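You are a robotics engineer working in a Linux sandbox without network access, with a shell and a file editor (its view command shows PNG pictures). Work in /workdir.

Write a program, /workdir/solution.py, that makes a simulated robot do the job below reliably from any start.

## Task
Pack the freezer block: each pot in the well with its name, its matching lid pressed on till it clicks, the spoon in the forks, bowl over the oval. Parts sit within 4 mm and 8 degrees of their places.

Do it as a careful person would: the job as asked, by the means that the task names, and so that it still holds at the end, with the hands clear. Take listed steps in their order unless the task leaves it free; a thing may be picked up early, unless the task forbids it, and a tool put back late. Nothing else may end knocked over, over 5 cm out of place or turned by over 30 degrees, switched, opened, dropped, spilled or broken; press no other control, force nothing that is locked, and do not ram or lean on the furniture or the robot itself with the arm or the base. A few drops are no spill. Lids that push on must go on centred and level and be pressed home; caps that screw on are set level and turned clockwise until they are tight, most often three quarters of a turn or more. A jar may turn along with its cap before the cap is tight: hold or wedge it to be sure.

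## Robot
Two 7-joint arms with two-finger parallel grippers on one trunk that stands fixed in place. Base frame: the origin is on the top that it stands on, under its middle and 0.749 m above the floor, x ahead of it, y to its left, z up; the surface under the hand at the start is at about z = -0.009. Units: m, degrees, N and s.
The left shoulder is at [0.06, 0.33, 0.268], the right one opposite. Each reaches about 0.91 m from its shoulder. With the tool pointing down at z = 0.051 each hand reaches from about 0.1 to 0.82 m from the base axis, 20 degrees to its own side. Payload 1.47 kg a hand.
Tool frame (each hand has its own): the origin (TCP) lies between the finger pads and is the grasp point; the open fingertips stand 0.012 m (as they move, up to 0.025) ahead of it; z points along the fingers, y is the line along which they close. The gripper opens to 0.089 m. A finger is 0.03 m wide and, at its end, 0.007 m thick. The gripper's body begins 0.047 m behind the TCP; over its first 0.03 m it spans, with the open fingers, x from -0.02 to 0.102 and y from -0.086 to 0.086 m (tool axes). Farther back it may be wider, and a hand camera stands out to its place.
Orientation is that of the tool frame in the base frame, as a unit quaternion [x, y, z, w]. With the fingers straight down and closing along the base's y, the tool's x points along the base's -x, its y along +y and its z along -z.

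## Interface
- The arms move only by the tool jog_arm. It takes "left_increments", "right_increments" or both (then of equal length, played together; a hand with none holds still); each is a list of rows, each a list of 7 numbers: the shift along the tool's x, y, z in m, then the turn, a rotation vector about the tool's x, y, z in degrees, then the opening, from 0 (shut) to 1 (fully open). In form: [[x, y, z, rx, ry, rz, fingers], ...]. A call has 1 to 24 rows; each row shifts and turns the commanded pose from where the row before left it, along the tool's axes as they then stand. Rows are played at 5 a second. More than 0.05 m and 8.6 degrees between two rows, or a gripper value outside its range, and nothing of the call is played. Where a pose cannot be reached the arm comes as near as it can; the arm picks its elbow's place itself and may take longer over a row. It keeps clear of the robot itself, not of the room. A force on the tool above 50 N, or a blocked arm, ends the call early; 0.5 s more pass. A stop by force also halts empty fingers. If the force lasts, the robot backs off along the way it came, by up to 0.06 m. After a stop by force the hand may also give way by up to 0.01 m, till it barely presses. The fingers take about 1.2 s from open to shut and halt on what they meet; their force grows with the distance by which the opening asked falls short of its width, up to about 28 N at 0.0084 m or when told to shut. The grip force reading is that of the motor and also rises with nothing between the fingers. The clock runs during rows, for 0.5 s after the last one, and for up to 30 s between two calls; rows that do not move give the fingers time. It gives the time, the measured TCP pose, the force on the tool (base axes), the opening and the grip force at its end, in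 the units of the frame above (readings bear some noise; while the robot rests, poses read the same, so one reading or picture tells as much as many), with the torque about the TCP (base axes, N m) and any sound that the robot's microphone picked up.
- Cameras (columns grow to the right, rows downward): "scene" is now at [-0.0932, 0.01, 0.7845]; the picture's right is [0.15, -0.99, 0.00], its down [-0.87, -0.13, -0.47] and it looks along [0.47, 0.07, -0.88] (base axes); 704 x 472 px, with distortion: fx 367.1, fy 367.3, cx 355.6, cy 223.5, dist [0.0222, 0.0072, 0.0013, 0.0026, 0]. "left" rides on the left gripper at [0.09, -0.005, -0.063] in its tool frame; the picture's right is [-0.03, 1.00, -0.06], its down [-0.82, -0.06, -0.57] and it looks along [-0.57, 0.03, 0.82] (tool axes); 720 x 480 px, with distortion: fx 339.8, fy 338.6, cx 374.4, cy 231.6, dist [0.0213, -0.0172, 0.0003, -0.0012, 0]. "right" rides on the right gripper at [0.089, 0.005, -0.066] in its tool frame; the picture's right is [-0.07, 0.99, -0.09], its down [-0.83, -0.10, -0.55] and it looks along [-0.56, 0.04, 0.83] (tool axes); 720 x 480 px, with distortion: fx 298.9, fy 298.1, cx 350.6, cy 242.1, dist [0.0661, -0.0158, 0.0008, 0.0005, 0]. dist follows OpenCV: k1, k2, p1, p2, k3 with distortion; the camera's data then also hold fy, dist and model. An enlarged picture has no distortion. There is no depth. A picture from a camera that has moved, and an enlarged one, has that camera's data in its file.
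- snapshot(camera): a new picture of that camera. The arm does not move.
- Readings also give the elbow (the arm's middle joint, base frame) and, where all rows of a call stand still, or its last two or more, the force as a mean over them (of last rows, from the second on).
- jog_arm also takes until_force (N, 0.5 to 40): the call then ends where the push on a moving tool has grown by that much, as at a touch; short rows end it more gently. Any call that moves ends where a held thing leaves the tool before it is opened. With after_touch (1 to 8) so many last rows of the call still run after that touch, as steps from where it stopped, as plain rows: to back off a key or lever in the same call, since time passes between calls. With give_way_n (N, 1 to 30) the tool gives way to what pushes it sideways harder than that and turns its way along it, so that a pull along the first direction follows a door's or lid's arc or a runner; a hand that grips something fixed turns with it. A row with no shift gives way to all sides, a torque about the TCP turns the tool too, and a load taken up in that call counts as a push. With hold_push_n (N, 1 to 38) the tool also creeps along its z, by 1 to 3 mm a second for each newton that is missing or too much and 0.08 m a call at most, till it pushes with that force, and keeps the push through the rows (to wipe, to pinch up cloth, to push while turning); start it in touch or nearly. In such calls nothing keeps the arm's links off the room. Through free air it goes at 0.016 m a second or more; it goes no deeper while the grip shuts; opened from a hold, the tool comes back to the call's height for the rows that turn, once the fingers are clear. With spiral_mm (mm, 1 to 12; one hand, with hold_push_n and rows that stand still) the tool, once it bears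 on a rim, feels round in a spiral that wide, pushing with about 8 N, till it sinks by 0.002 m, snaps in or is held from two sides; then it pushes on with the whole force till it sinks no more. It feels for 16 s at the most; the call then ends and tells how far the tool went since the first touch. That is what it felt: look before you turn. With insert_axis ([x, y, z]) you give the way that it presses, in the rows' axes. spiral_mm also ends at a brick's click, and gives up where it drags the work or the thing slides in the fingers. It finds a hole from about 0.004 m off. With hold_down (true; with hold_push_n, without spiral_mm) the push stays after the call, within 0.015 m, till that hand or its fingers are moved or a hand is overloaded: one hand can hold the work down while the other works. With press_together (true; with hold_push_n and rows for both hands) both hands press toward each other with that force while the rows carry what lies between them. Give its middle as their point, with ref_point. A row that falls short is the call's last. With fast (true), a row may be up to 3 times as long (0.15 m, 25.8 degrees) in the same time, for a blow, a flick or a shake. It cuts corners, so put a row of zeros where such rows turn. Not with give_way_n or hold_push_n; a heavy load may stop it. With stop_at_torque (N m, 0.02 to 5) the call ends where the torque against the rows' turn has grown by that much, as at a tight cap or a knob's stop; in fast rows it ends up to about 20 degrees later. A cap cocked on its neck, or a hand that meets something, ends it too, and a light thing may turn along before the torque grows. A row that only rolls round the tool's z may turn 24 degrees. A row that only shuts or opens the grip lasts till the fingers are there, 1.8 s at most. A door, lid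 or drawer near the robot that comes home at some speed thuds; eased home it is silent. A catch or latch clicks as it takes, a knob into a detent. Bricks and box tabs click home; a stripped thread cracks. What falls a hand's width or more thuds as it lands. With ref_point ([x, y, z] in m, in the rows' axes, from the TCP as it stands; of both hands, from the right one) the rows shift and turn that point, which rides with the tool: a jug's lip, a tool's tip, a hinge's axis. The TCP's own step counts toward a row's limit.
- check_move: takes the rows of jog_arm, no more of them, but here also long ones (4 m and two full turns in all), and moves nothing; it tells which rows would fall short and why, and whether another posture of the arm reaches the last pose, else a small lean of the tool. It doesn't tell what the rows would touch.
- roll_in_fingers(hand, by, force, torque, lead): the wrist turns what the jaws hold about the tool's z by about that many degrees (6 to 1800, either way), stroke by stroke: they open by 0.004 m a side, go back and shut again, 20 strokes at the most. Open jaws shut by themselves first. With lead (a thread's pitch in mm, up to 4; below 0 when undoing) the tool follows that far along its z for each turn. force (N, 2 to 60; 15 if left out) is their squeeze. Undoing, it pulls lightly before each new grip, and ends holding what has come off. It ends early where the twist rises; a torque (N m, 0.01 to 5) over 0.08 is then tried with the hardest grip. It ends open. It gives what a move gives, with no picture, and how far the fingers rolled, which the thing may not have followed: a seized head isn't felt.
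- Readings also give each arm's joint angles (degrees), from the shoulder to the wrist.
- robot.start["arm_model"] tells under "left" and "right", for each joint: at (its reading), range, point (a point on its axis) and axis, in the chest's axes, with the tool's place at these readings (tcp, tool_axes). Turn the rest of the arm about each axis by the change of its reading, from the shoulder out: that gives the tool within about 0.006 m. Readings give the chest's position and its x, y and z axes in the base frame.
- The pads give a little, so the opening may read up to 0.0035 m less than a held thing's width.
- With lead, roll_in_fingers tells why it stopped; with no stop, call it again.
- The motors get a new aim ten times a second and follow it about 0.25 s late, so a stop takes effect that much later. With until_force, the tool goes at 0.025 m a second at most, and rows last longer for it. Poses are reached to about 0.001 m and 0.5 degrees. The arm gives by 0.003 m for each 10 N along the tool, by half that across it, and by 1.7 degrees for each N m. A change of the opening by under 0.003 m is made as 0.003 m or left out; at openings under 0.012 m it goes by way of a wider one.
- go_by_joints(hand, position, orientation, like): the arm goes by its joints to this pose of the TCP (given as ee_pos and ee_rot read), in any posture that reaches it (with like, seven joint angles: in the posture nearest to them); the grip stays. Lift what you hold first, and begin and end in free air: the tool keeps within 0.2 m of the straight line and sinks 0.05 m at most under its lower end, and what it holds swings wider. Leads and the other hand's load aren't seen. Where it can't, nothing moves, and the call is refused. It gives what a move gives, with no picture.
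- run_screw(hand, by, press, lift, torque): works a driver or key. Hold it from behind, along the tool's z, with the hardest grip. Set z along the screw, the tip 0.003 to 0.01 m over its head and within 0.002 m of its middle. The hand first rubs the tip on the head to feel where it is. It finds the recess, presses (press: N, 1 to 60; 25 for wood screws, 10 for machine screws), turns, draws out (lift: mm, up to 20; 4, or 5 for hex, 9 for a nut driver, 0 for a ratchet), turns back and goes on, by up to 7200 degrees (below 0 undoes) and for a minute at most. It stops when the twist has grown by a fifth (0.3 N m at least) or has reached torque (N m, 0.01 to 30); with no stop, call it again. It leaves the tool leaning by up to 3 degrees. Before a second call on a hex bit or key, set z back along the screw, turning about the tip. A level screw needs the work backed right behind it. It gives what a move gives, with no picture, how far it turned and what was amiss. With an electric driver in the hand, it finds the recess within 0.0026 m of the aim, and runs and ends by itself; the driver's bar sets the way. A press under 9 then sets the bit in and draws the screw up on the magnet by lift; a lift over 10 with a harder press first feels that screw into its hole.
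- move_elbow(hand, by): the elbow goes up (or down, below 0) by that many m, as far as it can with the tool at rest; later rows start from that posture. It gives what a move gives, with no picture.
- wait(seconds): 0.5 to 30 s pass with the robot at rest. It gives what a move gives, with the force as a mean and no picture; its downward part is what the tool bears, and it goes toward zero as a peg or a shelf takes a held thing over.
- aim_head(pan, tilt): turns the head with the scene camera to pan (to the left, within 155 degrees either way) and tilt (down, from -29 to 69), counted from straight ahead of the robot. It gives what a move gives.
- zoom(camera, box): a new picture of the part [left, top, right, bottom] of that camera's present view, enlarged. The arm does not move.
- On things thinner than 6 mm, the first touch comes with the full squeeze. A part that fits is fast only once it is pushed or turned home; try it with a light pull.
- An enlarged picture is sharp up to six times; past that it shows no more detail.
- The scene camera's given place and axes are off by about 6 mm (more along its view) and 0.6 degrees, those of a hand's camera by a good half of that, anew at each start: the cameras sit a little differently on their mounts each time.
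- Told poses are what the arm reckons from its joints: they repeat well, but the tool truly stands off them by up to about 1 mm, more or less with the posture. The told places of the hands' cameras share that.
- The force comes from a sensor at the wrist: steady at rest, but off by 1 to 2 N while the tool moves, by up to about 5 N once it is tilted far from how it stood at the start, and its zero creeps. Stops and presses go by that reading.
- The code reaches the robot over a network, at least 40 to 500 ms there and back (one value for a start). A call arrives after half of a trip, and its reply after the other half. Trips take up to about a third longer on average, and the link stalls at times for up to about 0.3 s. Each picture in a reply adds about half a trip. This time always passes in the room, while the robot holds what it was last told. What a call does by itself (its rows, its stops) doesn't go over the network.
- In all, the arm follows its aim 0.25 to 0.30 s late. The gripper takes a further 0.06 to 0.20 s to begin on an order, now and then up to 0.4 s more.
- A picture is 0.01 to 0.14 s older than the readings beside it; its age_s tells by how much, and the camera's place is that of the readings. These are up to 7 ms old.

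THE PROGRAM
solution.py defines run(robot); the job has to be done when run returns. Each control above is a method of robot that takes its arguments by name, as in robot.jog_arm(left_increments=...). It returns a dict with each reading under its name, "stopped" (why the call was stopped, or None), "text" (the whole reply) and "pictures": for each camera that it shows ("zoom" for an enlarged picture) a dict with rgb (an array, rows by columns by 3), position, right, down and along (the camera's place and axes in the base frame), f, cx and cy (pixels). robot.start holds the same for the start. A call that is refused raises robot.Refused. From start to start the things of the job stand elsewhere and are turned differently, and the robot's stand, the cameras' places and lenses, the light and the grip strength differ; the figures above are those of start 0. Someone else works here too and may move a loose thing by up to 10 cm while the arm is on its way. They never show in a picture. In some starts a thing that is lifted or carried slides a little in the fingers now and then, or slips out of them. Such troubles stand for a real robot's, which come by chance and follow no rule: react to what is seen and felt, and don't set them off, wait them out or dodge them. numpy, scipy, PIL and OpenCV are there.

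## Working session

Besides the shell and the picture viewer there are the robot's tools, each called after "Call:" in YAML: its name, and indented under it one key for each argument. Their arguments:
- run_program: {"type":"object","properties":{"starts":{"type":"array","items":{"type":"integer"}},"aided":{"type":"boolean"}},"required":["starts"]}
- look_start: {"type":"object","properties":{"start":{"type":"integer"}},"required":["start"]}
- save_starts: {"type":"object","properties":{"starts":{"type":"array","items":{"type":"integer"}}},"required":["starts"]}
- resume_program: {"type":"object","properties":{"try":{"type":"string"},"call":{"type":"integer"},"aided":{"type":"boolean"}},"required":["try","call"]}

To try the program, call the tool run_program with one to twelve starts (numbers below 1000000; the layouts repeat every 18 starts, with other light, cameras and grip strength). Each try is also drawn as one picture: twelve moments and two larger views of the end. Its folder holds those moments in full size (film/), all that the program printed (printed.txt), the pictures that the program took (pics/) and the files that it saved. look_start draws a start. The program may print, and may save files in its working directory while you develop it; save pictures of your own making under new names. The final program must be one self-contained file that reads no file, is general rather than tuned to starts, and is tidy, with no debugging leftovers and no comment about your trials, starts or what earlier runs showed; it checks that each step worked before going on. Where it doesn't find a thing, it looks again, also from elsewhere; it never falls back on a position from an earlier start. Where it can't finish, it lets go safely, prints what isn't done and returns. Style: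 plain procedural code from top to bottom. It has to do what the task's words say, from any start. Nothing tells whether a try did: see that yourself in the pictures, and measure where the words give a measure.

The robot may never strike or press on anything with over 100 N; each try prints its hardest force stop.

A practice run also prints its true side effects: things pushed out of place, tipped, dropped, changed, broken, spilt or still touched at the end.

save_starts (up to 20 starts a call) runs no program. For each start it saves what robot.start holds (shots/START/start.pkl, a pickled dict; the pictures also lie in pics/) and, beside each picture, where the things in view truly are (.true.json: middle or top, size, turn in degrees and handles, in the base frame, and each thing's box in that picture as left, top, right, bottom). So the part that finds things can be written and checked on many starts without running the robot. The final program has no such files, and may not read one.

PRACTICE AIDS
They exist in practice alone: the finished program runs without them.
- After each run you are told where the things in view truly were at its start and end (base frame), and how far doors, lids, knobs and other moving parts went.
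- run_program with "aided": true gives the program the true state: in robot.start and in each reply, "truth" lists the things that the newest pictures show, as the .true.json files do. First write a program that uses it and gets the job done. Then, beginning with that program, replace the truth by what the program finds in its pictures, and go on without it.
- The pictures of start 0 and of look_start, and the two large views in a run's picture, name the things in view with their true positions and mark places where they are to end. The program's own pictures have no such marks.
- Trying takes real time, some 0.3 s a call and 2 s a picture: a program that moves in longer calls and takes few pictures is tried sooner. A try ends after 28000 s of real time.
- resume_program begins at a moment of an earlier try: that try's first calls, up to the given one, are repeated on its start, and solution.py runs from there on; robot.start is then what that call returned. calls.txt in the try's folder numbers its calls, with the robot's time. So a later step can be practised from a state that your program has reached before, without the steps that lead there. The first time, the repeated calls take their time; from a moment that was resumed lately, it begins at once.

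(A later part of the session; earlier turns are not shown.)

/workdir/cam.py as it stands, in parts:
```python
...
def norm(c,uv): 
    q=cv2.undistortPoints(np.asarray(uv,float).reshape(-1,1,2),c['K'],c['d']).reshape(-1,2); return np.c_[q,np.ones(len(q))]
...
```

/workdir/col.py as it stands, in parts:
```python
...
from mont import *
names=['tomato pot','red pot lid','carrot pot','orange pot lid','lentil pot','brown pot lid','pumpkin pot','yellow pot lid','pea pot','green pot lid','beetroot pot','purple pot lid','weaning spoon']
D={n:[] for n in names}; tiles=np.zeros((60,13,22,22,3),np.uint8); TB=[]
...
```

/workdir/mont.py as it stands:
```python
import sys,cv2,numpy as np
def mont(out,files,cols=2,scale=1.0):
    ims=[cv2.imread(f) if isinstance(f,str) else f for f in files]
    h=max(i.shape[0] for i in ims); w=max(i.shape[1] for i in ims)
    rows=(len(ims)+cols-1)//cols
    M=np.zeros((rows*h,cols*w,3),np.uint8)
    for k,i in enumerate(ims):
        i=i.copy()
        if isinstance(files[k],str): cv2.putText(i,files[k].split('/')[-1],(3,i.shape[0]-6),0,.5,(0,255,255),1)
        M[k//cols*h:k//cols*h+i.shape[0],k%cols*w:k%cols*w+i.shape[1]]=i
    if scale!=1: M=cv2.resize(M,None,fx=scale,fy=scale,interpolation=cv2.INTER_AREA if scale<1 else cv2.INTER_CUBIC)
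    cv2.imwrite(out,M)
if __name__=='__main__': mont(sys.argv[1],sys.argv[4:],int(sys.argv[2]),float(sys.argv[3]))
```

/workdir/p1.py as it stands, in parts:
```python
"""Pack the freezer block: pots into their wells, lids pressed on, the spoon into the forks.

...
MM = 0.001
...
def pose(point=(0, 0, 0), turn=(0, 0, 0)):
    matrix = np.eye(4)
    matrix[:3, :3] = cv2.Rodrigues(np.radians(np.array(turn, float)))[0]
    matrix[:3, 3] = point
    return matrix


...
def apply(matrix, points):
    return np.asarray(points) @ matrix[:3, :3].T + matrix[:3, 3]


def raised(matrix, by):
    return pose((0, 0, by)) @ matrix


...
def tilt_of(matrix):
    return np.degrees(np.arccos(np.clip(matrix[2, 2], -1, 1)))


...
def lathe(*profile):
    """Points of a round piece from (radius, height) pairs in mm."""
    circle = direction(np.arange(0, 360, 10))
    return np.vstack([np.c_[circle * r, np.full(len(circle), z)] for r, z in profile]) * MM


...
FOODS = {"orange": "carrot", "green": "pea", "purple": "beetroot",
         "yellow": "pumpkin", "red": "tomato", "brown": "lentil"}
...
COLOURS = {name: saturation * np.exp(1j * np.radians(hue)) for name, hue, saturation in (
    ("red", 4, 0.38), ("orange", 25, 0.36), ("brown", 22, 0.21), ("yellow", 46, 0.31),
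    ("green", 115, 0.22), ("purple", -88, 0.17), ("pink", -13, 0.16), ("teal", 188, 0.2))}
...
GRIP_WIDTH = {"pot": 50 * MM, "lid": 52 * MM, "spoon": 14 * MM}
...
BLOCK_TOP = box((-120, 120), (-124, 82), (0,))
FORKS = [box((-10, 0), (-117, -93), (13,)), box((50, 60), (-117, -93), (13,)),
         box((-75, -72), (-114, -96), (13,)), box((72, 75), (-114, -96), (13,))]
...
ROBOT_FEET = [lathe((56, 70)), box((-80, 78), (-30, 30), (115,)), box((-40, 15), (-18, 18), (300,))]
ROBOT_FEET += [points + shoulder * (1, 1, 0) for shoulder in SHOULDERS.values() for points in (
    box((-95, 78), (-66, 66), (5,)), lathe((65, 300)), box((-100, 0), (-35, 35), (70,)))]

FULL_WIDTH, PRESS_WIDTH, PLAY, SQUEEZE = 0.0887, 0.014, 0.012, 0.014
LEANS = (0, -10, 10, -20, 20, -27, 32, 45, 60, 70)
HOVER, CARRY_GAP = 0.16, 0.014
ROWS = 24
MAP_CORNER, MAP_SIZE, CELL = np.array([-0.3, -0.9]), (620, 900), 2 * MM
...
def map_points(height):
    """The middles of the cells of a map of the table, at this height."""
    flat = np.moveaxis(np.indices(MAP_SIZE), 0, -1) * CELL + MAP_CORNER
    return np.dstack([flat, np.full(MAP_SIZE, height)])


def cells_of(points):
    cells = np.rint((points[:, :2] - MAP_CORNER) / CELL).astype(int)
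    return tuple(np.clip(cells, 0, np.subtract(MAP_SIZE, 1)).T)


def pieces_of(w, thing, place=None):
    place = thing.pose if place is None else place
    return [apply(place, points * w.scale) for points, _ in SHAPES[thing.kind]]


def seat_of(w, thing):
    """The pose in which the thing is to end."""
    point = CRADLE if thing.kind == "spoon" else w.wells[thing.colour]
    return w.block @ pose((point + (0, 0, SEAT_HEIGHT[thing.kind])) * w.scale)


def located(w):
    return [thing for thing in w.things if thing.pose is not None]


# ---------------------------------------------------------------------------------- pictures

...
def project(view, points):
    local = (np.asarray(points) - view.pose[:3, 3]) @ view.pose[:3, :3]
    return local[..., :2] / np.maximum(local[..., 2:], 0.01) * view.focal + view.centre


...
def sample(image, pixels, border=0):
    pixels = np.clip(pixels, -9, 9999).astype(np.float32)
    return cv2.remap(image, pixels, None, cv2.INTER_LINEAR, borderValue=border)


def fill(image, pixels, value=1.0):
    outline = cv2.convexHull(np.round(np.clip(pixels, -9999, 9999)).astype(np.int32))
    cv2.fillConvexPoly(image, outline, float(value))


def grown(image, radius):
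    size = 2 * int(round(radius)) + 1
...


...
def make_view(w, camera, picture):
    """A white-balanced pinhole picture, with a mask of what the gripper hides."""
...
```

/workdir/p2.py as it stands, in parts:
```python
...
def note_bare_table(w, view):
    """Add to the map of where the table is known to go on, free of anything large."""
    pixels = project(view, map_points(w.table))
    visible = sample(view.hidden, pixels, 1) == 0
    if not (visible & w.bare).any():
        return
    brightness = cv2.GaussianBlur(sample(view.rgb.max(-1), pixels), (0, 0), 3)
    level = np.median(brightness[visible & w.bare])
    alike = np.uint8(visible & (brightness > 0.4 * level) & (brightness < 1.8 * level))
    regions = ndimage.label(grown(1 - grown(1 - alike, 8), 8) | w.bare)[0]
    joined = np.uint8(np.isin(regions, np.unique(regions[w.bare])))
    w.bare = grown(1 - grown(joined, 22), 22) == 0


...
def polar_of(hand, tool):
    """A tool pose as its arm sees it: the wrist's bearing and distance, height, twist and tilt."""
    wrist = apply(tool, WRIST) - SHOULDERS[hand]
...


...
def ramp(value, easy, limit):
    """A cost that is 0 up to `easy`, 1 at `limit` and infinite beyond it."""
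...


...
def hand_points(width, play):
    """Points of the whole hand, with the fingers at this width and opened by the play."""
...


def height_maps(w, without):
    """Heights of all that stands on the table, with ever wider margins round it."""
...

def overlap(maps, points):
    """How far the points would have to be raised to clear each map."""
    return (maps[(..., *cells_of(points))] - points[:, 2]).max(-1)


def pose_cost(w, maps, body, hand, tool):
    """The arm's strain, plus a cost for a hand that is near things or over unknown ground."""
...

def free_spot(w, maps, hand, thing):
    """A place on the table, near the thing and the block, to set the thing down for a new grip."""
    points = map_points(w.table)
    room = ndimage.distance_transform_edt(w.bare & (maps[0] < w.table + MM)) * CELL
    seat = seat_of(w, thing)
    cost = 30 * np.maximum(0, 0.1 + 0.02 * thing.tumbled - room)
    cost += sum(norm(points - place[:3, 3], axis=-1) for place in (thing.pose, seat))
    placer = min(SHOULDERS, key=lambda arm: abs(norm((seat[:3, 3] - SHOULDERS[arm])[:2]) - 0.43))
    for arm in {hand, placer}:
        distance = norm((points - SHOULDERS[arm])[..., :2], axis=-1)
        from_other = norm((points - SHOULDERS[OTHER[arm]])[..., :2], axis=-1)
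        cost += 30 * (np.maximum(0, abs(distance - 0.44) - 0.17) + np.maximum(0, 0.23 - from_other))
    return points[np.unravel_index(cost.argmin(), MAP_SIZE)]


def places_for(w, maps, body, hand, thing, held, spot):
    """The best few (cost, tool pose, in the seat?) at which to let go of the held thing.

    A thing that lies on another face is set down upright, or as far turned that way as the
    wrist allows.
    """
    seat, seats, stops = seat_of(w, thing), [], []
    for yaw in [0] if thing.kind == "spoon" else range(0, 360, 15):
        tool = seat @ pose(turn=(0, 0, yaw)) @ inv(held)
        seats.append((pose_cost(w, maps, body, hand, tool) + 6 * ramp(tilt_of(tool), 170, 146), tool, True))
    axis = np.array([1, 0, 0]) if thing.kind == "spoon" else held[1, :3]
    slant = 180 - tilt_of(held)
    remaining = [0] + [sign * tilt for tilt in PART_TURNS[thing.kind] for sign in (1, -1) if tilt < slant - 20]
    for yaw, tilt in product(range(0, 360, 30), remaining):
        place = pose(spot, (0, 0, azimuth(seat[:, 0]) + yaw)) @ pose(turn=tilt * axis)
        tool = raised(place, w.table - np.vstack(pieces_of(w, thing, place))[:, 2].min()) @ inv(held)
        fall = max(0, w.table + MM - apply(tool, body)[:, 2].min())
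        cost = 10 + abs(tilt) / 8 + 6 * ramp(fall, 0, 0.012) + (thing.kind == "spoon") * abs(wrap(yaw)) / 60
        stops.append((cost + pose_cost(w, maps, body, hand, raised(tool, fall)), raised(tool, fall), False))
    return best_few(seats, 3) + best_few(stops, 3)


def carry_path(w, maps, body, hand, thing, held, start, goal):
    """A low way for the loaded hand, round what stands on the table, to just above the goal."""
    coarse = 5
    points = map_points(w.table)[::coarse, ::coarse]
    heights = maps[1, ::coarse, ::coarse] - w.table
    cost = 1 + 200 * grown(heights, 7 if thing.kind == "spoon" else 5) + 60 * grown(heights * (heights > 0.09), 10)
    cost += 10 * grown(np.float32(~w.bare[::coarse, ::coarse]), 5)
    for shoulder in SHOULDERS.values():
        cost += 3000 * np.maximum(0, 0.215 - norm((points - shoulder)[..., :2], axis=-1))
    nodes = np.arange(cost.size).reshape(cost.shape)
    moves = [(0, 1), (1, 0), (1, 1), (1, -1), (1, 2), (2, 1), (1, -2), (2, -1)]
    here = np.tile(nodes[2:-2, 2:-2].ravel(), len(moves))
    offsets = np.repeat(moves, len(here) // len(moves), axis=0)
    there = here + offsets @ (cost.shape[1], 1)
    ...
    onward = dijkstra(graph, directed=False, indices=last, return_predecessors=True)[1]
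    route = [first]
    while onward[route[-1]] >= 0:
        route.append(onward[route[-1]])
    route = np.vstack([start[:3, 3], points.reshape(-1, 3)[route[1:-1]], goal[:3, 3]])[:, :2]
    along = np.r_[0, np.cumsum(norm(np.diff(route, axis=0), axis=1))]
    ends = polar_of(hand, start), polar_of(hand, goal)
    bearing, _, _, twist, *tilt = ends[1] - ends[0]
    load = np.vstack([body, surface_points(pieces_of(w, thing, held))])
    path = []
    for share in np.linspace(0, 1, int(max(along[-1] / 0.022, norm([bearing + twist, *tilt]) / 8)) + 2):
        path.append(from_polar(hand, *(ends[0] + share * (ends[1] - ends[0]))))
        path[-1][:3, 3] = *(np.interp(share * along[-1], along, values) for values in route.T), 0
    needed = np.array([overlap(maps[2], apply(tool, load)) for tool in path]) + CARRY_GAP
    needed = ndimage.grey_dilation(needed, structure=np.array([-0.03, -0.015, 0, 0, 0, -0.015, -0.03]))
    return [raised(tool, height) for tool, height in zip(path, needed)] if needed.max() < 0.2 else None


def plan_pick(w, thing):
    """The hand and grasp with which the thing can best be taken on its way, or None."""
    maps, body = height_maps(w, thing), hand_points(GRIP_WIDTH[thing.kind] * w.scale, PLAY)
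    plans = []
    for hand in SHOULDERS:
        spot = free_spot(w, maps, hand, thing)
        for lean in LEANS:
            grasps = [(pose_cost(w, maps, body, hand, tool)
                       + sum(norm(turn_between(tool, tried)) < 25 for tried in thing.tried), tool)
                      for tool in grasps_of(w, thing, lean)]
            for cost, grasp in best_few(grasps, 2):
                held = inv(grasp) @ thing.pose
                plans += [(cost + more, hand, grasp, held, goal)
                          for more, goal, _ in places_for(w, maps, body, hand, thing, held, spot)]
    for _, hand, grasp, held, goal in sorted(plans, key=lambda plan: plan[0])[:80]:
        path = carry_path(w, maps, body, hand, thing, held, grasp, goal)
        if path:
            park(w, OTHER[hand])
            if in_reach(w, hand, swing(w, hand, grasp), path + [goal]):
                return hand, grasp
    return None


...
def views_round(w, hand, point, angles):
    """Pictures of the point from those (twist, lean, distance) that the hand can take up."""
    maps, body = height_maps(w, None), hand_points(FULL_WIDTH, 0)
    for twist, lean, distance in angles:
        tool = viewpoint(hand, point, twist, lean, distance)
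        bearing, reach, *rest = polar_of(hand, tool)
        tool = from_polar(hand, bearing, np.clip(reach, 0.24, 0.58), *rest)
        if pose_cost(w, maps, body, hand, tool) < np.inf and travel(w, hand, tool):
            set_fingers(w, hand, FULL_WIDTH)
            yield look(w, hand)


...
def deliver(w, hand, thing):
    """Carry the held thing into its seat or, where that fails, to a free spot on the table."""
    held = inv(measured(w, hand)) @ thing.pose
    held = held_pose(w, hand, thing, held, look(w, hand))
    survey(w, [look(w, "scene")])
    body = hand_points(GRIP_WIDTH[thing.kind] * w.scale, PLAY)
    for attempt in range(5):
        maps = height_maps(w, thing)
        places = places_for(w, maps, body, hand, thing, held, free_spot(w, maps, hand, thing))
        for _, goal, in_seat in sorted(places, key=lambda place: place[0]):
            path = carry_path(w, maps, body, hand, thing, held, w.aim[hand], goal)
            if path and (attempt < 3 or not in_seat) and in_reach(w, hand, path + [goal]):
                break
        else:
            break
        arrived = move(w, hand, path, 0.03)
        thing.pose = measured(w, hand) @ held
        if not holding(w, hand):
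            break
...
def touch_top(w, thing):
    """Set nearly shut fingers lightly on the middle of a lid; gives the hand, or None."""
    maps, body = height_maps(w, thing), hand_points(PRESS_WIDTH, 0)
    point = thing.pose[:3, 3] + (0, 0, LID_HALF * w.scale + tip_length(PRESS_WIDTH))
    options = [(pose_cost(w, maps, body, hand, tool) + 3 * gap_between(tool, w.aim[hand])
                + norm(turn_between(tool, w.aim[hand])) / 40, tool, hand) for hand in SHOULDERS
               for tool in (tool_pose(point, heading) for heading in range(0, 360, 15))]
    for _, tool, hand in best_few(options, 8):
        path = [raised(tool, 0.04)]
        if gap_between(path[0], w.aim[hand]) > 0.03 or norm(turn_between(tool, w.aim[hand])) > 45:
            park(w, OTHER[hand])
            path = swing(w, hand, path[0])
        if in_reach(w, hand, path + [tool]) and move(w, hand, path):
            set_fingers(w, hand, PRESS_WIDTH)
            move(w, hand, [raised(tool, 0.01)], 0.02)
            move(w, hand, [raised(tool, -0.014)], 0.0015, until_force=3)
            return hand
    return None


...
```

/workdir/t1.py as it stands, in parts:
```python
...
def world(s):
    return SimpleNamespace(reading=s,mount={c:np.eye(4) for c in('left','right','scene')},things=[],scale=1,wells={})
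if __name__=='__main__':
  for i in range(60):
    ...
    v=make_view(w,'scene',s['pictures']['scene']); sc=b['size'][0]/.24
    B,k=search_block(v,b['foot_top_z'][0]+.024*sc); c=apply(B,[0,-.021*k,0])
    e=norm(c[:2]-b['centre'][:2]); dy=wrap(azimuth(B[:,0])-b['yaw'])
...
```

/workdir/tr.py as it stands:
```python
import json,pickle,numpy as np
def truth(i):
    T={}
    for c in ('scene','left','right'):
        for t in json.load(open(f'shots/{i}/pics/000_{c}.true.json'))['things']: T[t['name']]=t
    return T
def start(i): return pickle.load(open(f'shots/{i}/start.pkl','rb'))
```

```bash
cd /workdir && cat > mk.sh <<'E'
#!/bin/bash
cd /workdir; cat p1.py p2.py > prog.py; cat prog.py "$@" > solution.py
E
chmod +x mk.sh; ./mk.sh; cat > t3.py <<'E'
import prog
from prog import *
from tr import *
from t1 import world
from mont import mont
import time,sys
prog.in_reach=lambda *a:True; prog.park=lambda *a:None
def tname(t): return 'weaning spoon' if t.kind=='spoon' else FOODS[t.colour]+' pot' if t.kind=='pot' else t.colour+' pot lid'
def make(i):
    s=start(i); w=world(s); T=truth(i); b=T['freezer block']; w.scale=b['size'][0]/.24; w.table=b['foot_top_z'][0]
    w.block=pose((*b['centre'][:2],w.table+.024*w.scale),(0,0,b['yaw']))@pose((0,.021*w.scale,0))
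    w.wells=pickle.load(open('w0.pkl','rb')).wells
    w.things=[SimpleNamespace(kind=k,colour=c,tint=COLOURS[c],pose=None,tumbled=False,packed=False,tried=[]) for k,c in [*product(('pot','lid'),FOODS),('spoon','pink')]]
    for t in w.things:
        if tname(t) in T: t.pose=pose(T[tname(t)]['centre'],(0,0,T[tname(t)]['yaw'])); t.pose=raised(t.pose,w.table-np.vstack(pieces_of(w,t))[:,2].min())
    on=apply(inv(w.block),map_points(w.table))/w.scale-BLOCK_TOP.mean(0); w.bare=(abs(on[...,:2])<np.ptp(BLOCK_TOP,axis=0)[:2]/2+.06).all(-1)
    v=make_view(w,'scene',s['pictures']['scene']); note_bare_table(w,v); return w,v
if __name__=='__main__':
  ims=[]
  for i in map(int,sys.argv[2:]):
    w,v=make(i); im=sample(v.rgb,project(v,map_points(w.table))); im=np.clip(255*(im/255)**.7,0,255); im[~w.bare]*=(1,.7,.7); im=np.ascontiguousarray(im.astype(np.uint8)[...,::-1])
    px=lambda p:np.int32(np.transpose(cells_of(np.array(p))[::-1])).copy()
    out=[]; t0=time.time()
    for t in located(w):
        p=plan_pick(w,t)
        if p is None: out.append(tname(t)+' NONE'); continue
        h,g=p; maps=height_maps(w,t); body=hand_points(GRIP_WIDTH[t.kind]*w.scale,PLAY); held=inv(g)@t.pose
        for c,goal,seat in sorted(places_for(w,maps,body,h,t,held,free_spot(w,maps,h,t)),key=lambda p:p[0]):
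            path=carry_path(w,maps,body,h,t,held,g,goal)
            if path: break
        out.append('%s%s%d:%.0f+%.0f%s^%d'%(t.kind[0],h[0].upper(),round(polar_of(h,g)[5]),pose_cost(w,maps,body,h,g),c,'' if seat else 'RELAY',1e3*(max(q[2,3] for q in path)-g[2,3])))
        col=(255,255,0) if h=='left' else (0,255,255)
        cv2.polylines(im,[px([q[:3,3] for q in path])],False,col,1)
        cv2.polylines(im,[px(apply(g,[(0,-.04,.02),(0,.04,.02),(0,0,.02),(.04,0,.02)]))],False,col,2)
        t.pose=seat_of(w,t)
    print(i,' '.join(out),round(time.time()-t0),len(body)); im=np.ascontiguousarray(im[::-1,::-1]); cv2.putText(im,str(i),(5,30),0,1,(0,255,255),2); ims.append(im)
  mont(sys.argv[1],ims,3,.72)
E
export OMP_NUM_THREADS=1; python3 t3.py v/a.png 0 1 2 3 4 5 6 7 8 > /tmp/a.txt 2>&1 & python3 t3.py v/b.png 9 10 11 12 13 14 15 16 17 > /tmp/b.txt 2>&1; wait; cat /tmp/a.txt /tmp/b.txt
```

```text
Traceback (most recent call last):
  File "/workdir/t3.py", line 25, in <module>
    p=plan_pick(w,t)
  File "/workdir/prog.py", line 906, in plan_pick
    if in_reach(w, hand, swing(w, hand, grasp), path + [goal]):
                         ~~~~~^^^^^^^^^^^^^^^^
  File "/workdir/prog.py", line 693, in swing
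    ends = np.array([polar_of(hand, tool) for tool in (w.aim[hand], goal)])
                                                       ^^^^^
AttributeError: 'types.SimpleNamespace' object has no attribute 'aim'
Traceback (most recent call last):
  File "/workdir/t3.py", line 25, in <module>
    p=plan_pick(w,t)
  File "/workdir/prog.py", line 906, in plan_pick
    if in_reach(w, hand, swing(w, hand, grasp), path + [goal]):
                         ~~~~~^^^^^^^^^^^^^^^^
  File "/workdir/prog.py", line 693, in swing
    ends = np.array([polar_of(hand, tool) for tool in (w.aim[hand], goal)])
                                                       ^^^^^
AttributeError: 'types.SimpleNamespace' object has no attribute 'aim'
```

```bash
cd /workdir && sed -i "s/^    w.wells=pickle/    w.aim={h:lookout(h) for h in SHOULDERS}\n    w.wells=pickle/" t3.py
export OMP_NUM_THREADS=1; python3 t3.py v/a.png 0 1 2 3 4 5 6 7 8 > /tmp/a.txt 2>&1 & python3 t3.py v/b.png 9 10 11 12 13 14 15 16 17 > /tmp/b.txt 2>&1; wait; cat /tmp/a.txt /tmp/b.txt
```

```text
0 pL0:0+0^38 pL0:0+0^38 pL0:0+0^38 pL-20:3+2^51 pL0:1+0^38 pL0:0+0^38 lR-10:4+11RELAY^138 lR0:0+8^68 lR0:0+10RELAY^14 lR-10:2+11RELAY^26 lR0:1+10RELAY^14 lL20:2+11RELAY^14 sL0:1+3^51 14 1841
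1 pL0:0+0^36 pR0:1+0^48 pL0:0+0^36 pL0:1+0^36 pL-10:1+1^48 pL0:0+1^36 lL0:0+10RELAY^14 lR0:0+10RELAY^27 lR0:0+10RELAY^14 lR0:0+10RELAY^13 lL0:1+10RELAY^14 lL0:1+10RELAY^14 sL-27:3+6^48 16 1843
2 pL0:0+0^38 pL0:0+0^38 pL0:0+0^38 pL0:0+0^38 pL-10:2+1^52 pL0:0+0^38 lR0:0+10RELAY^13 lR0:0+10RELAY^13 lR0:0+10RELAY^13 lL10:3+9^69 lL0:1+8^69 lR0:0+10RELAY^13 sR0:0+3^51 16 1841
3 pR10:2+1^52 pL0:1+0^38 pL0:1+0^38 pL0:0+0^38 pR-10:3+1^69 pL0:0+0^38 lL0:0+10RELAY^13 lL0:0+10RELAY^13 lR0:0+10RELAY^13 lR0:0+10RELAY^13 lR0:0+10RELAY^13 lL0:0+10RELAY^13 sR0:3+3^51 15 1841
4 pL0:0+0^39 pL0:0+0^39 pL0:0+0^39 pL-10:3+1^63 pR-20:3+2^72 pR0:0+0^39 lR0:0+10RELAY^13 lL10:1+8^72 lL0:0+10RELAY^13 lL10:2+11RELAY^13 lL0:0+10RELAY^13 lR0:0+10RELAY^13 sR0:0+11RELAY^13 16 1830
5 pR10:2+1^36 pL0:0+0^36 pL0:0+0^36 pL0:0+0^36 pL0:0+1^65 pL0:0+1^65 lR0:0+10RELAY^13 lR0:1+10RELAY^13 lR0:0+10RELAY^13 lR0:0+10RELAY^13 lR-10:4+11RELAY^13 sR0:6+9^71 14 1843
6 pL0:1+0^39 pR0:0+0^53 pL0:0+0^39 pL0:0+0^39 pR-10:4+1^53 pL0:1+0^39 lL0:0+10RELAY^28 lL0:0+10RELAY^13 lR0:1+10RELAY^26 lL0:0+10RELAY^13 lL0:1+10RELAY^13 lR0:0+10RELAY^13 sR0:1+3^53 16 1835
7 pR0:0+1^37 pL0:0+2^37 pL-10:1+3^37 pR0:0+0^37 pR0:1+1^50 pL0:0+1^37 lR0:6+10RELAY^27 lR0:0+10RELAY^13 lR0:0+10RELAY^13 lR0:0+10RELAY^13 lR0:0+10RELAY^13 sR0:0+3^50 15 1841
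8 pL-20:4+2^53 pL0:0+0^39 pL-10:4+1^39 pL0:0+1^39 pL0:0+0^39 lL0:0+0^39 lL0:0+10RELAY^13 lR0:0+10RELAY^13 lR-20:2+11RELAY^137 lL0:0+10RELAY^13 lL0:0+10RELAY^13 sR0:1+3^52 13 1841
9 pR0:2+0^39 pR10:7+1^39 pR0:1+0^39 pL0:0+0^39 pR0:0+0^53 pR0:0+1^53 lR0:0+10RELAY^14 lR0:0+10RELAY^14 lL20:2+12RELAY^39 lR0:2+10RELAY^74 sR0:0+5^78 12 1830
10 pL-10:1+1^39 pL0:0+0^53 pR0:0+0^53 pR0:2+0^39 pR0:0+0^39 pL0:0+0^39 lR0:0+10RELAY^13 lR-20:3+12RELAY^35 lL0:1+10RELAY^13 lR0:0+11RELAY^13 lR0:0+10RELAY^26 lL0:0+10RELAY^13 sR0:0+4^53 16 1835
11 pL0:0+0^36 pL0:0+0^36 pL0:1+0^36 pL0:0+0^36 pL0:0+0^49 pL0:0+1^36 lR0:0+10RELAY^13 lL0:0+10RELAY^13 lR0:2+10RELAY^13 lL0:0+10RELAY^13 lR0:0+10RELAY^13 lR-10:1+11RELAY^13 sR0:4+3^49 15 1843
12 pR10:3+1^38 pL-10:3+1^54 pL0:0+0^38 pL0:0+0^38 pL0:0+0^69 pR0:0+0^38 lR10:1+9^69 lR0:0+10RELAY^14 lR-20:4+12RELAY^14 lR0:0+10RELAY^14 lL10:1+11RELAY^14 lL0:0+10RELAY^14 sR0:0+3^75 16 1841
13 pR0:0+0^37 pL0:0+0^50 pL0:3+1^37 pL0:0+0^37 pR0:1+1^50 pL0:0+0^37 lR-27:3+13RELAY^21 lR0:5+10RELAY^13 lR0:3+11RELAY^25 lR-20:4+11RELAY^13 lR0:0+10RELAY^13 sR-27:4+15RELAY^111 14 1843
14 pR10:1+1^38 pL0:0+0^38 pL0:3+0^38 pR0:0+0^38 pL0:0+0^51 pL0:0+0^38 lL0:1+10RELAY^26 lR0:0+10RELAY^13 lL0:0+10RELAY^13 lL0:0+10RELAY^13 lR0:0+10RELAY^13 lR0:0+10RELAY^13 sR0:0+4^51 16 1841
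15 pL0:0+0^36 pR0:1+0^36 pL0:0+0^36 pL0:0+0^36 pR0:0+0^48 lR0:0+10RELAY^13 lL0:1+10RELAY^13 lR-20:2+11RELAY^13 lL0:0+10RELAY^13 lL-20:4+2^50 lL20:2+11RELAY^13 sR0:0+9^48 15 1843
16 pL0:0+0^38 pR0:0+0^38 pR0:0+0^38 pR0:0+0^38 pL0:0+0^51 pL0:0+0^38 lR0:6+10RELAY^28 lL20:2+11RELAY^36 lR-10:1+11RELAY^13 lR0:0+10RELAY^13 lR0:0+8^68 sR0:2+3^74 15 1841
17 pR0:0+0^39 pea pot NONE pL0:0+0^39 pL0:1+0^39 pL0:0+0^39 pR0:2+0^39 lL0:0+10RELAY^14 lR0:0+0^39 lR0:0+10RELAY^14 lR0:0+11RELAY^14 lR0:0+10RELAY^14 lR-27:4+12RELAY^27 sR0:1+3^53 16 1830
```

```bash
cd /workdir && cat > ed.py <<'E'
def edit(f,*pairs):
    s=open(f).read()
    for a,b in zip(pairs[::2],pairs[1::2]):
        assert s.count(a)==1,(s.count(a),a)
        s=s.replace(a,b)
    open(f,'w').write(s)
def redef(f,new):
    import re
    s=open(f).read()
    for part in re.split(r'\n\n\n(?=def )',new.strip('\n')):
        name=part.split('(')[0]+'('
        a=s.index('\n'+name)+1; m=s.find('\n\n\n',a); b=m if m>0 else len(s.rstrip('\n'))
        s=s[:a]+part+s[b:]
    open(f,'w').write(s)
E
python3 - <<'E'
from ed import *
edit('p1.py','lathe((65, 300)), box','lathe((65, 20)), lathe((52, 300)),\n    box')
redef('p2.py','''
def height_maps(w, *spared):
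    """Heights of all that stands on the table, but for the spared parts, with growing margins."""
    solids = ROBOT_FEET + [apply(w.block, points * w.scale) for points in [BLOCK_TOP] + FORKS]
    for thing in located(w):
        if not any(thing is other for other in spared):
            solids += pieces_of(w, thing)
    maps = [np.full(MAP_SIZE, w.table, np.float32)]
    for points in sorted(solids, key=lambda points: points[:, 2].max()):
        fill(maps[0], np.transpose(cells_of(points)[::-1]), points[:, 2].max())
    for radius in (1, 2, 2, 4):
        maps.append(grown(maps[-1], radius))
    return np.array(maps[1:])
''')
edit('p2.py','''def overlap(maps''','''def room_for(w, thing):
    """The hand's shape, and the height maps that count for gripping, carrying and seating a thing."""
    def maps_at(place):
        under = [other for other in located(w) if norm((other.pose - place)[:2, 3]) < 0.012]
        return height_maps(w, thing, *under)

    return SimpleNamespace(body=hand_points(GRIP_WIDTH[thing.kind] * w.scale, PLAY),
                           gripping=maps_at(thing.pose), carrying=height_maps(w, thing),
                           seating=maps_at(seat_of(w, thing)))


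def overlap(maps''',
'def free_spot(w, maps, hand, thing):','def free_spot(w, room, hand, thing):',
'room = ndimage.distance_transform_edt(w.bare & (maps[0] < w.table + MM)) * CELL','space = ndimage.distance_transform_edt(w.bare & (room.carrying[0] < w.table + MM)) * CELL',
'thing.tumbled - room)','thing.tumbled - space)',
'def places_for(w, maps, body, hand','def places_for(w, room, hand',
'''        seats.append((pose_cost(w, maps, body, hand, tool) + 6 * ramp(tilt_of(tool), 170, 146), tool, True))''',
'''        cost = pose_cost(w, room.seating, room.body, hand, tool) + 6 * ramp(tilt_of(tool), 170, 146)
        seats.append((cost, tool, True))''',
'apply(tool, body)[:, 2].min())','apply(tool, room.body)[:, 2].min())',
'''        stops.append((cost + pose_cost(w, maps, body, hand, raised(tool, fall)), raised(tool, fall), False))''',
'''        tool = raised(tool, fall)
        stops.append((cost + pose_cost(w, room.carrying, room.body, hand, tool), tool, False))''',
'def carry_path(w, maps, body, hand','def carry_path(w, room, hand',
'heights = maps[1, ::coarse','heights = room.carrying[1, ::coarse',
'np.vstack([body, surface','np.vstack([room.body, surface',
'''    needed = np.array([overlap(maps[2], apply(tool, load)) for tool in path]) + CARRY_GAP''',
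'''    ground = np.where(room.carrying[2] > w.table + TALL, room.carrying[0], room.carrying[2])
    needed = np.array([overlap(ground, apply(tool, load)) for tool in path]) + CARRY_GAP''',
'heights > 0.09','heights > TALL',
'''    maps, body = height_maps(w, thing), hand_points(GRIP_WIDTH[thing.kind] * w.scale, PLAY)
    plans = []''','''    room, plans = room_for(w, thing), []''',
'spot = free_spot(w, maps, hand, thing)','spot = free_spot(w, room, hand, thing)',
'grasps = [(pose_cost(w, maps, body,','grasps = [(pose_cost(w, room.gripping, room.body,',
'in places_for(w, maps, body,','in places_for(w, room,',
'carry_path(w, maps, body, hand, thing, held, grasp','carry_path(w, room, hand, thing, held, grasp',
'height_maps(w, None)','height_maps(w)',
'''    body = hand_points(GRIP_WIDTH[thing.kind] * w.scale, PLAY)
    for attempt in range(5):
        maps = height_maps(w, thing)
        places = places_for(w, maps, body, hand, thing, held, free_spot(w, maps, hand, thing))''','''    for attempt in range(5):
        room = room_for(w, thing)
        places = places_for(w, room, hand, thing, held, free_spot(w, room, hand, thing))''',
'carry_path(w, maps, body, hand, thing, held, w.aim','carry_path(w, room, hand, thing, held, w.aim',
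'''    maps, body = height_maps(w, thing), hand_points(PRESS_WIDTH, 0)''','''    maps, body = room_for(w, thing).gripping, hand_points(PRESS_WIDTH, 0)''',
'            solids += pieces_of(w, thing)','            solids.extend(pieces_of(w, thing))')
s=open('t3.py').read()
s=s.replace("maps=height_maps(w,t); body=hand_points(GRIP_WIDTH[t.kind]*w.scale,PLAY)","room=room_for(w,t); body=room.body").replace("places_for(w,maps,body","places_for(w,room").replace("free_spot(w,maps","free_spot(w,room").replace("carry_path(w,maps,body","carry_path(w,room").replace("pose_cost(w,maps","pose_cost(w,room.gripping")
open('t3.py','w').write(s)
E
./mk.sh; export OMP_NUM_THREADS=1; python3 t3.py v/a.png 0 1 2 3 4 5 6 7 8 > /tmp/a.txt 2>&1 & python3 t3.py v/b.png 9 10 11 12 13 14 15 16 17 > /tmp/b.txt 2>&1; wait; cat /tmp/a.txt /tmp/b.txt
```

```text
Traceback (most recent call last):
  File "/workdir/t3.py", line 26, in <module>
    p=plan_pick(w,t)
  File "/workdir/prog.py", line 919, in plan_pick
    path = carry_path(w, room, hand, thing, held, grasp, goal)
  File "/workdir/prog.py", line 874, in carry_path
    cost = 1 + 200 * grown(heights, 7 if thing.kind == "spoon" else 5) + 60 * grown(heights * (heights > TALL), 10)
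                                                                                                         ^^^^
NameError: name 'TALL' is not defined
Traceback (most recent call last):
  File "/workdir/t3.py", line 26, in <module>
    p=plan_pick(w,t)
  File "/workdir/prog.py", line 919, in plan_pick
    path = carry_path(w, room, hand, thing, held, grasp, goal)
  File "/workdir/prog.py", line 874, in carry_path
    cost = 1 + 200 * grown(heights, 7 if thing.kind == "spoon" else 5) + 60 * grown(heights * (heights > TALL), 10)
                                                                                                         ^^^^
NameError: name 'TALL' is not defined
```

View /workdir/v/b.png

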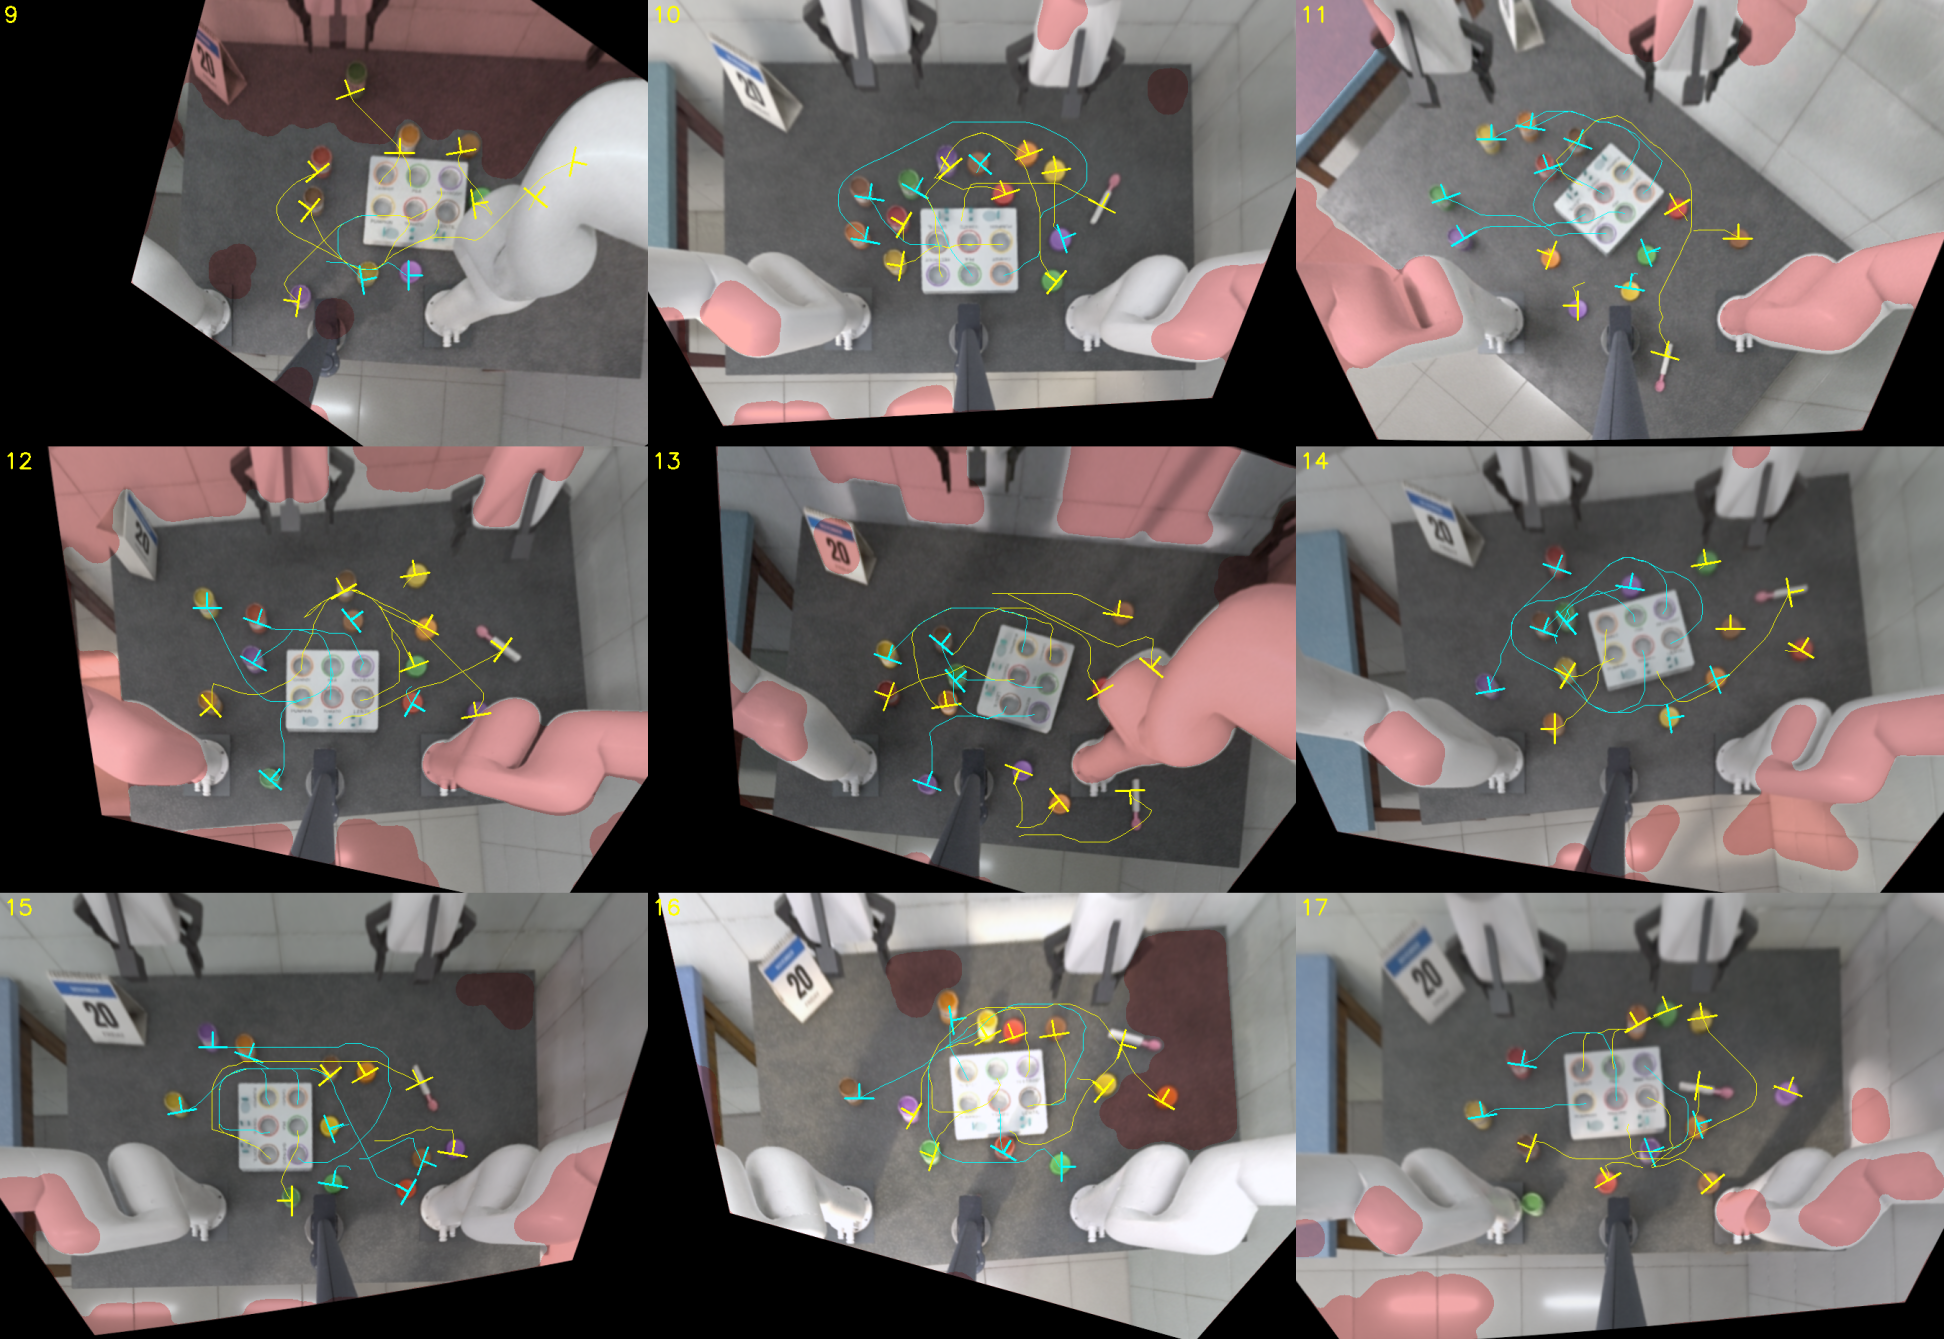

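```bash
cd /workdir && python3 - <<'E'
from ed import *
edit('p1.py','HOVER, CARRY_GAP = 0.16, 0.014','HOVER, CARRY_GAP, TALL = 0.16, 0.014, 0.09')
edit('p2.py','np.median(brightness[visible & w.bare])','np.percentile(brightness[visible & w.bare], 25)','(brightness > 0.4 * level) & (brightness < 1.8 * level)','(brightness < 1.6 * level)')
E
./mk.sh; export OMP_NUM_THREADS=1; python3 t3.py v/a.png 0 1 2 3 4 5 6 7 8 > /tmp/a.txt 2>&1 & python3 t3.py v/b.png 9 10 11 12 13 14 15 16 17 > /tmp/b.txt 2>&1; wait; cat /tmp/a.txt /tmp/b.txt
```

```text
0 pL0:0+0^38 pL0:0+0^38 pL0:0+0^38 pR20:2+3^51 pL0:1+0^38 pL0:0+0^38 lL-10:4+1^68 lR0:0+0^68 lR0:0+0^68 lR-10:2+2^68 lR0:1+0^68 lL-10:4+1^68 sL0:1+3^51 15 1841
1 pL0:0+0^36 pR0:1+0^48 pL0:0+0^36 pL0:1+0^36 pL-10:1+1^48 pL0:0+1^36 lL0:0+1^64 lR0:0+0^64 lR0:0+1^64 lR0:0+1^64 lL0:1+1^64 lL0:1+1^64 sL-27:3+6^48 18 1843
2 pL0:0+0^38 pL0:0+0^38 pL0:0+0^38 pL0:0+0^38 pL-10:2+1^52 pL0:0+0^38 lR0:0+0^69 lR0:0+0^69 lR0:0+0^69 lR-10:1+1^69 lL0:1+0^69 lR0:0+0^69 sR0:0+3^51 17 1841
3 pR10:2+1^52 pL-10:2+1^38 pL0:1+0^38 pL0:0+0^38 pR10:3+1^69 pL0:0+0^38 lL0:0+0^69 lR0:0+0^69 lL0:0+0^76 lR0:0+0^69 lR0:0+0^69 lL0:0+0^69 sR0:3+3^51 16 1841
4 pL0:0+0^39 pL0:0+0^39 pL0:0+0^39 pL-10:3+1^63 pR-20:3+2^72 pR0:0+0^39 lR0:0+0^72 lR0:0+0^72 lL0:0+0^72 lR-10:2+1^74 lL0:0+0^72 lR0:0+0^72 sR0:0+11RELAY^13 16 1830
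5 pR10:1+1^36 pL0:0+0^36 pL0:0+0^36 pL0:0+0^36 pL0:0+1^65 pL0:0+1^65 lR0:0+0^65 lR-10:4+1^65 lR0:0+1^65 lR0:0+1^71 lR-20:4+3^71 sR0:8+9^71 15 1843
6 pL0:1+0^39 pR0:0+0^53 pL0:0+0^39 pL0:0+0^39 pR20:2+2^53 pL0:0+0^39 lL0:0+0^71 lL0:0+0^71 lR0:0+0^71 lL0:0+0^71 lL0:1+0^71 lR0:0+0^71 sR0:1+3^53 16 1835
7 pR0:0+1^37 pL0:0+2^37 pL-10:1+3^37 pR0:0+0^37 pR0:1+1^50 pL0:0+1^37 lR0:6+1^67 lL10:1+2^73 lR-10:1+4^67 lR-10:2+1^67 lR0:0+1^67 sR0:1+3^50 14 1841
8 pL-20:4+2^53 pL0:0+0^39 pL0:6+1^39 pL0:0+1^39 pL0:0+0^39 lL0:0+0^39 lL0:0+0^71 lL0:0+0^71 lL-20:3+2^137 lL0:0+1^71 lR0:0+0^71 sR0:1+3^52 14 1841
9 pR0:0+0^39 pR10:1+1^39 pR0:1+0^39 pL0:0+0^39 pR0:0+0^53 pR0:0+1^53 lR0:6+0^72 lR0:3+0^72 lR-20:3+2^72 lR0:0+1^78 sR0:6+5^53 14 1830
10 pL-10:1+1^39 pL0:0+0^53 pR0:0+0^53 pR0:2+0^39 pR0:0+0^39 pL0:0+0^39 lR0:0+1^71 lL-20:2+2^77 lL0:1+1^71 lR0:0+0^71 lR0:0+0^71 lR0:0+0^71 sR0:0+4^53 17 1835
11 pL0:0+0^36 pL0:0+0^36 pL-10:1+1^36 pL0:0+0^36 pL0:0+0^49 pL0:0+1^36 lR0:0+1^65 lL0:0+0^65 lR0:2+0^65 lR0:0+1^65 lR0:0+0^65 lR-10:1+1^65 sR0:4+3^49 16 1843
12 pL-10:3+1^38 pL-10:3+1^38 pL0:0+0^38 pL0:0+0^38 pL0:0+0^69 pR0:0+0^38 lR0:0+0^69 lR0:0+0^69 lR-10:6+1^69 lR0:0+0^69 lL10:1+1^69 lL0:0+0^69 sR0:0+3^75 17 1841
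13 pR0:0+0^37 pL0:0+0^50 pL0:2+1^37 pL0:0+0^37 pR0:1+1^50 pL0:0+0^37 lR20:6+3^67 lR-10:6+1^67 lL10:3+1^67 lR-20:4+2^67 lR0:0+1^71 sR-27:4+6^50 15 1843
14 pR10:1+1^38 pL0:0+0^38 pL0:3+0^38 pR0:0+0^38 pL0:0+0^51 pL0:0+0^38 lL0:1+0^69 lR0:0+0^69 lR0:0+0^69 lL0:0+0^69 lR0:0+0^69 lR0:0+0^69 sR0:0+4^51 16 1841
15 pL0:0+0^36 pR0:1+0^36 pL0:0+0^36 pL0:0+0^36 pR0:0+0^48 lR0:0+1^65 lL0:1+0^65 lR-10:3+1^65 lR0:0+0^65 lL-20:4+2^50 lL-20:2+2^70 sR0:0+9^48 14 1843
16 pL0:0+0^38 pR0:0+0^38 pR0:0+0^38 pR0:0+0^38 pL0:0+0^51 pL0:0+0^38 lR0:0+0^68 lL20:2+2^68 lR0:0+0^68 lR0:0+1^68 lR0:0+0^68 sR0:1+3^74 15 1841
17 pR0:0+0^39 pR-27:8+5^39 pL0:0+0^39 pL0:1+0^39 pL0:0+0^53 pR0:2+0^39 lL0:0+0^72 lR0:0+0^72 lR0:0+0^72 lR0:0+0^72 lR0:5+0^72 lL-27:5+5^72 sR0:1+3^53 15 1830
```

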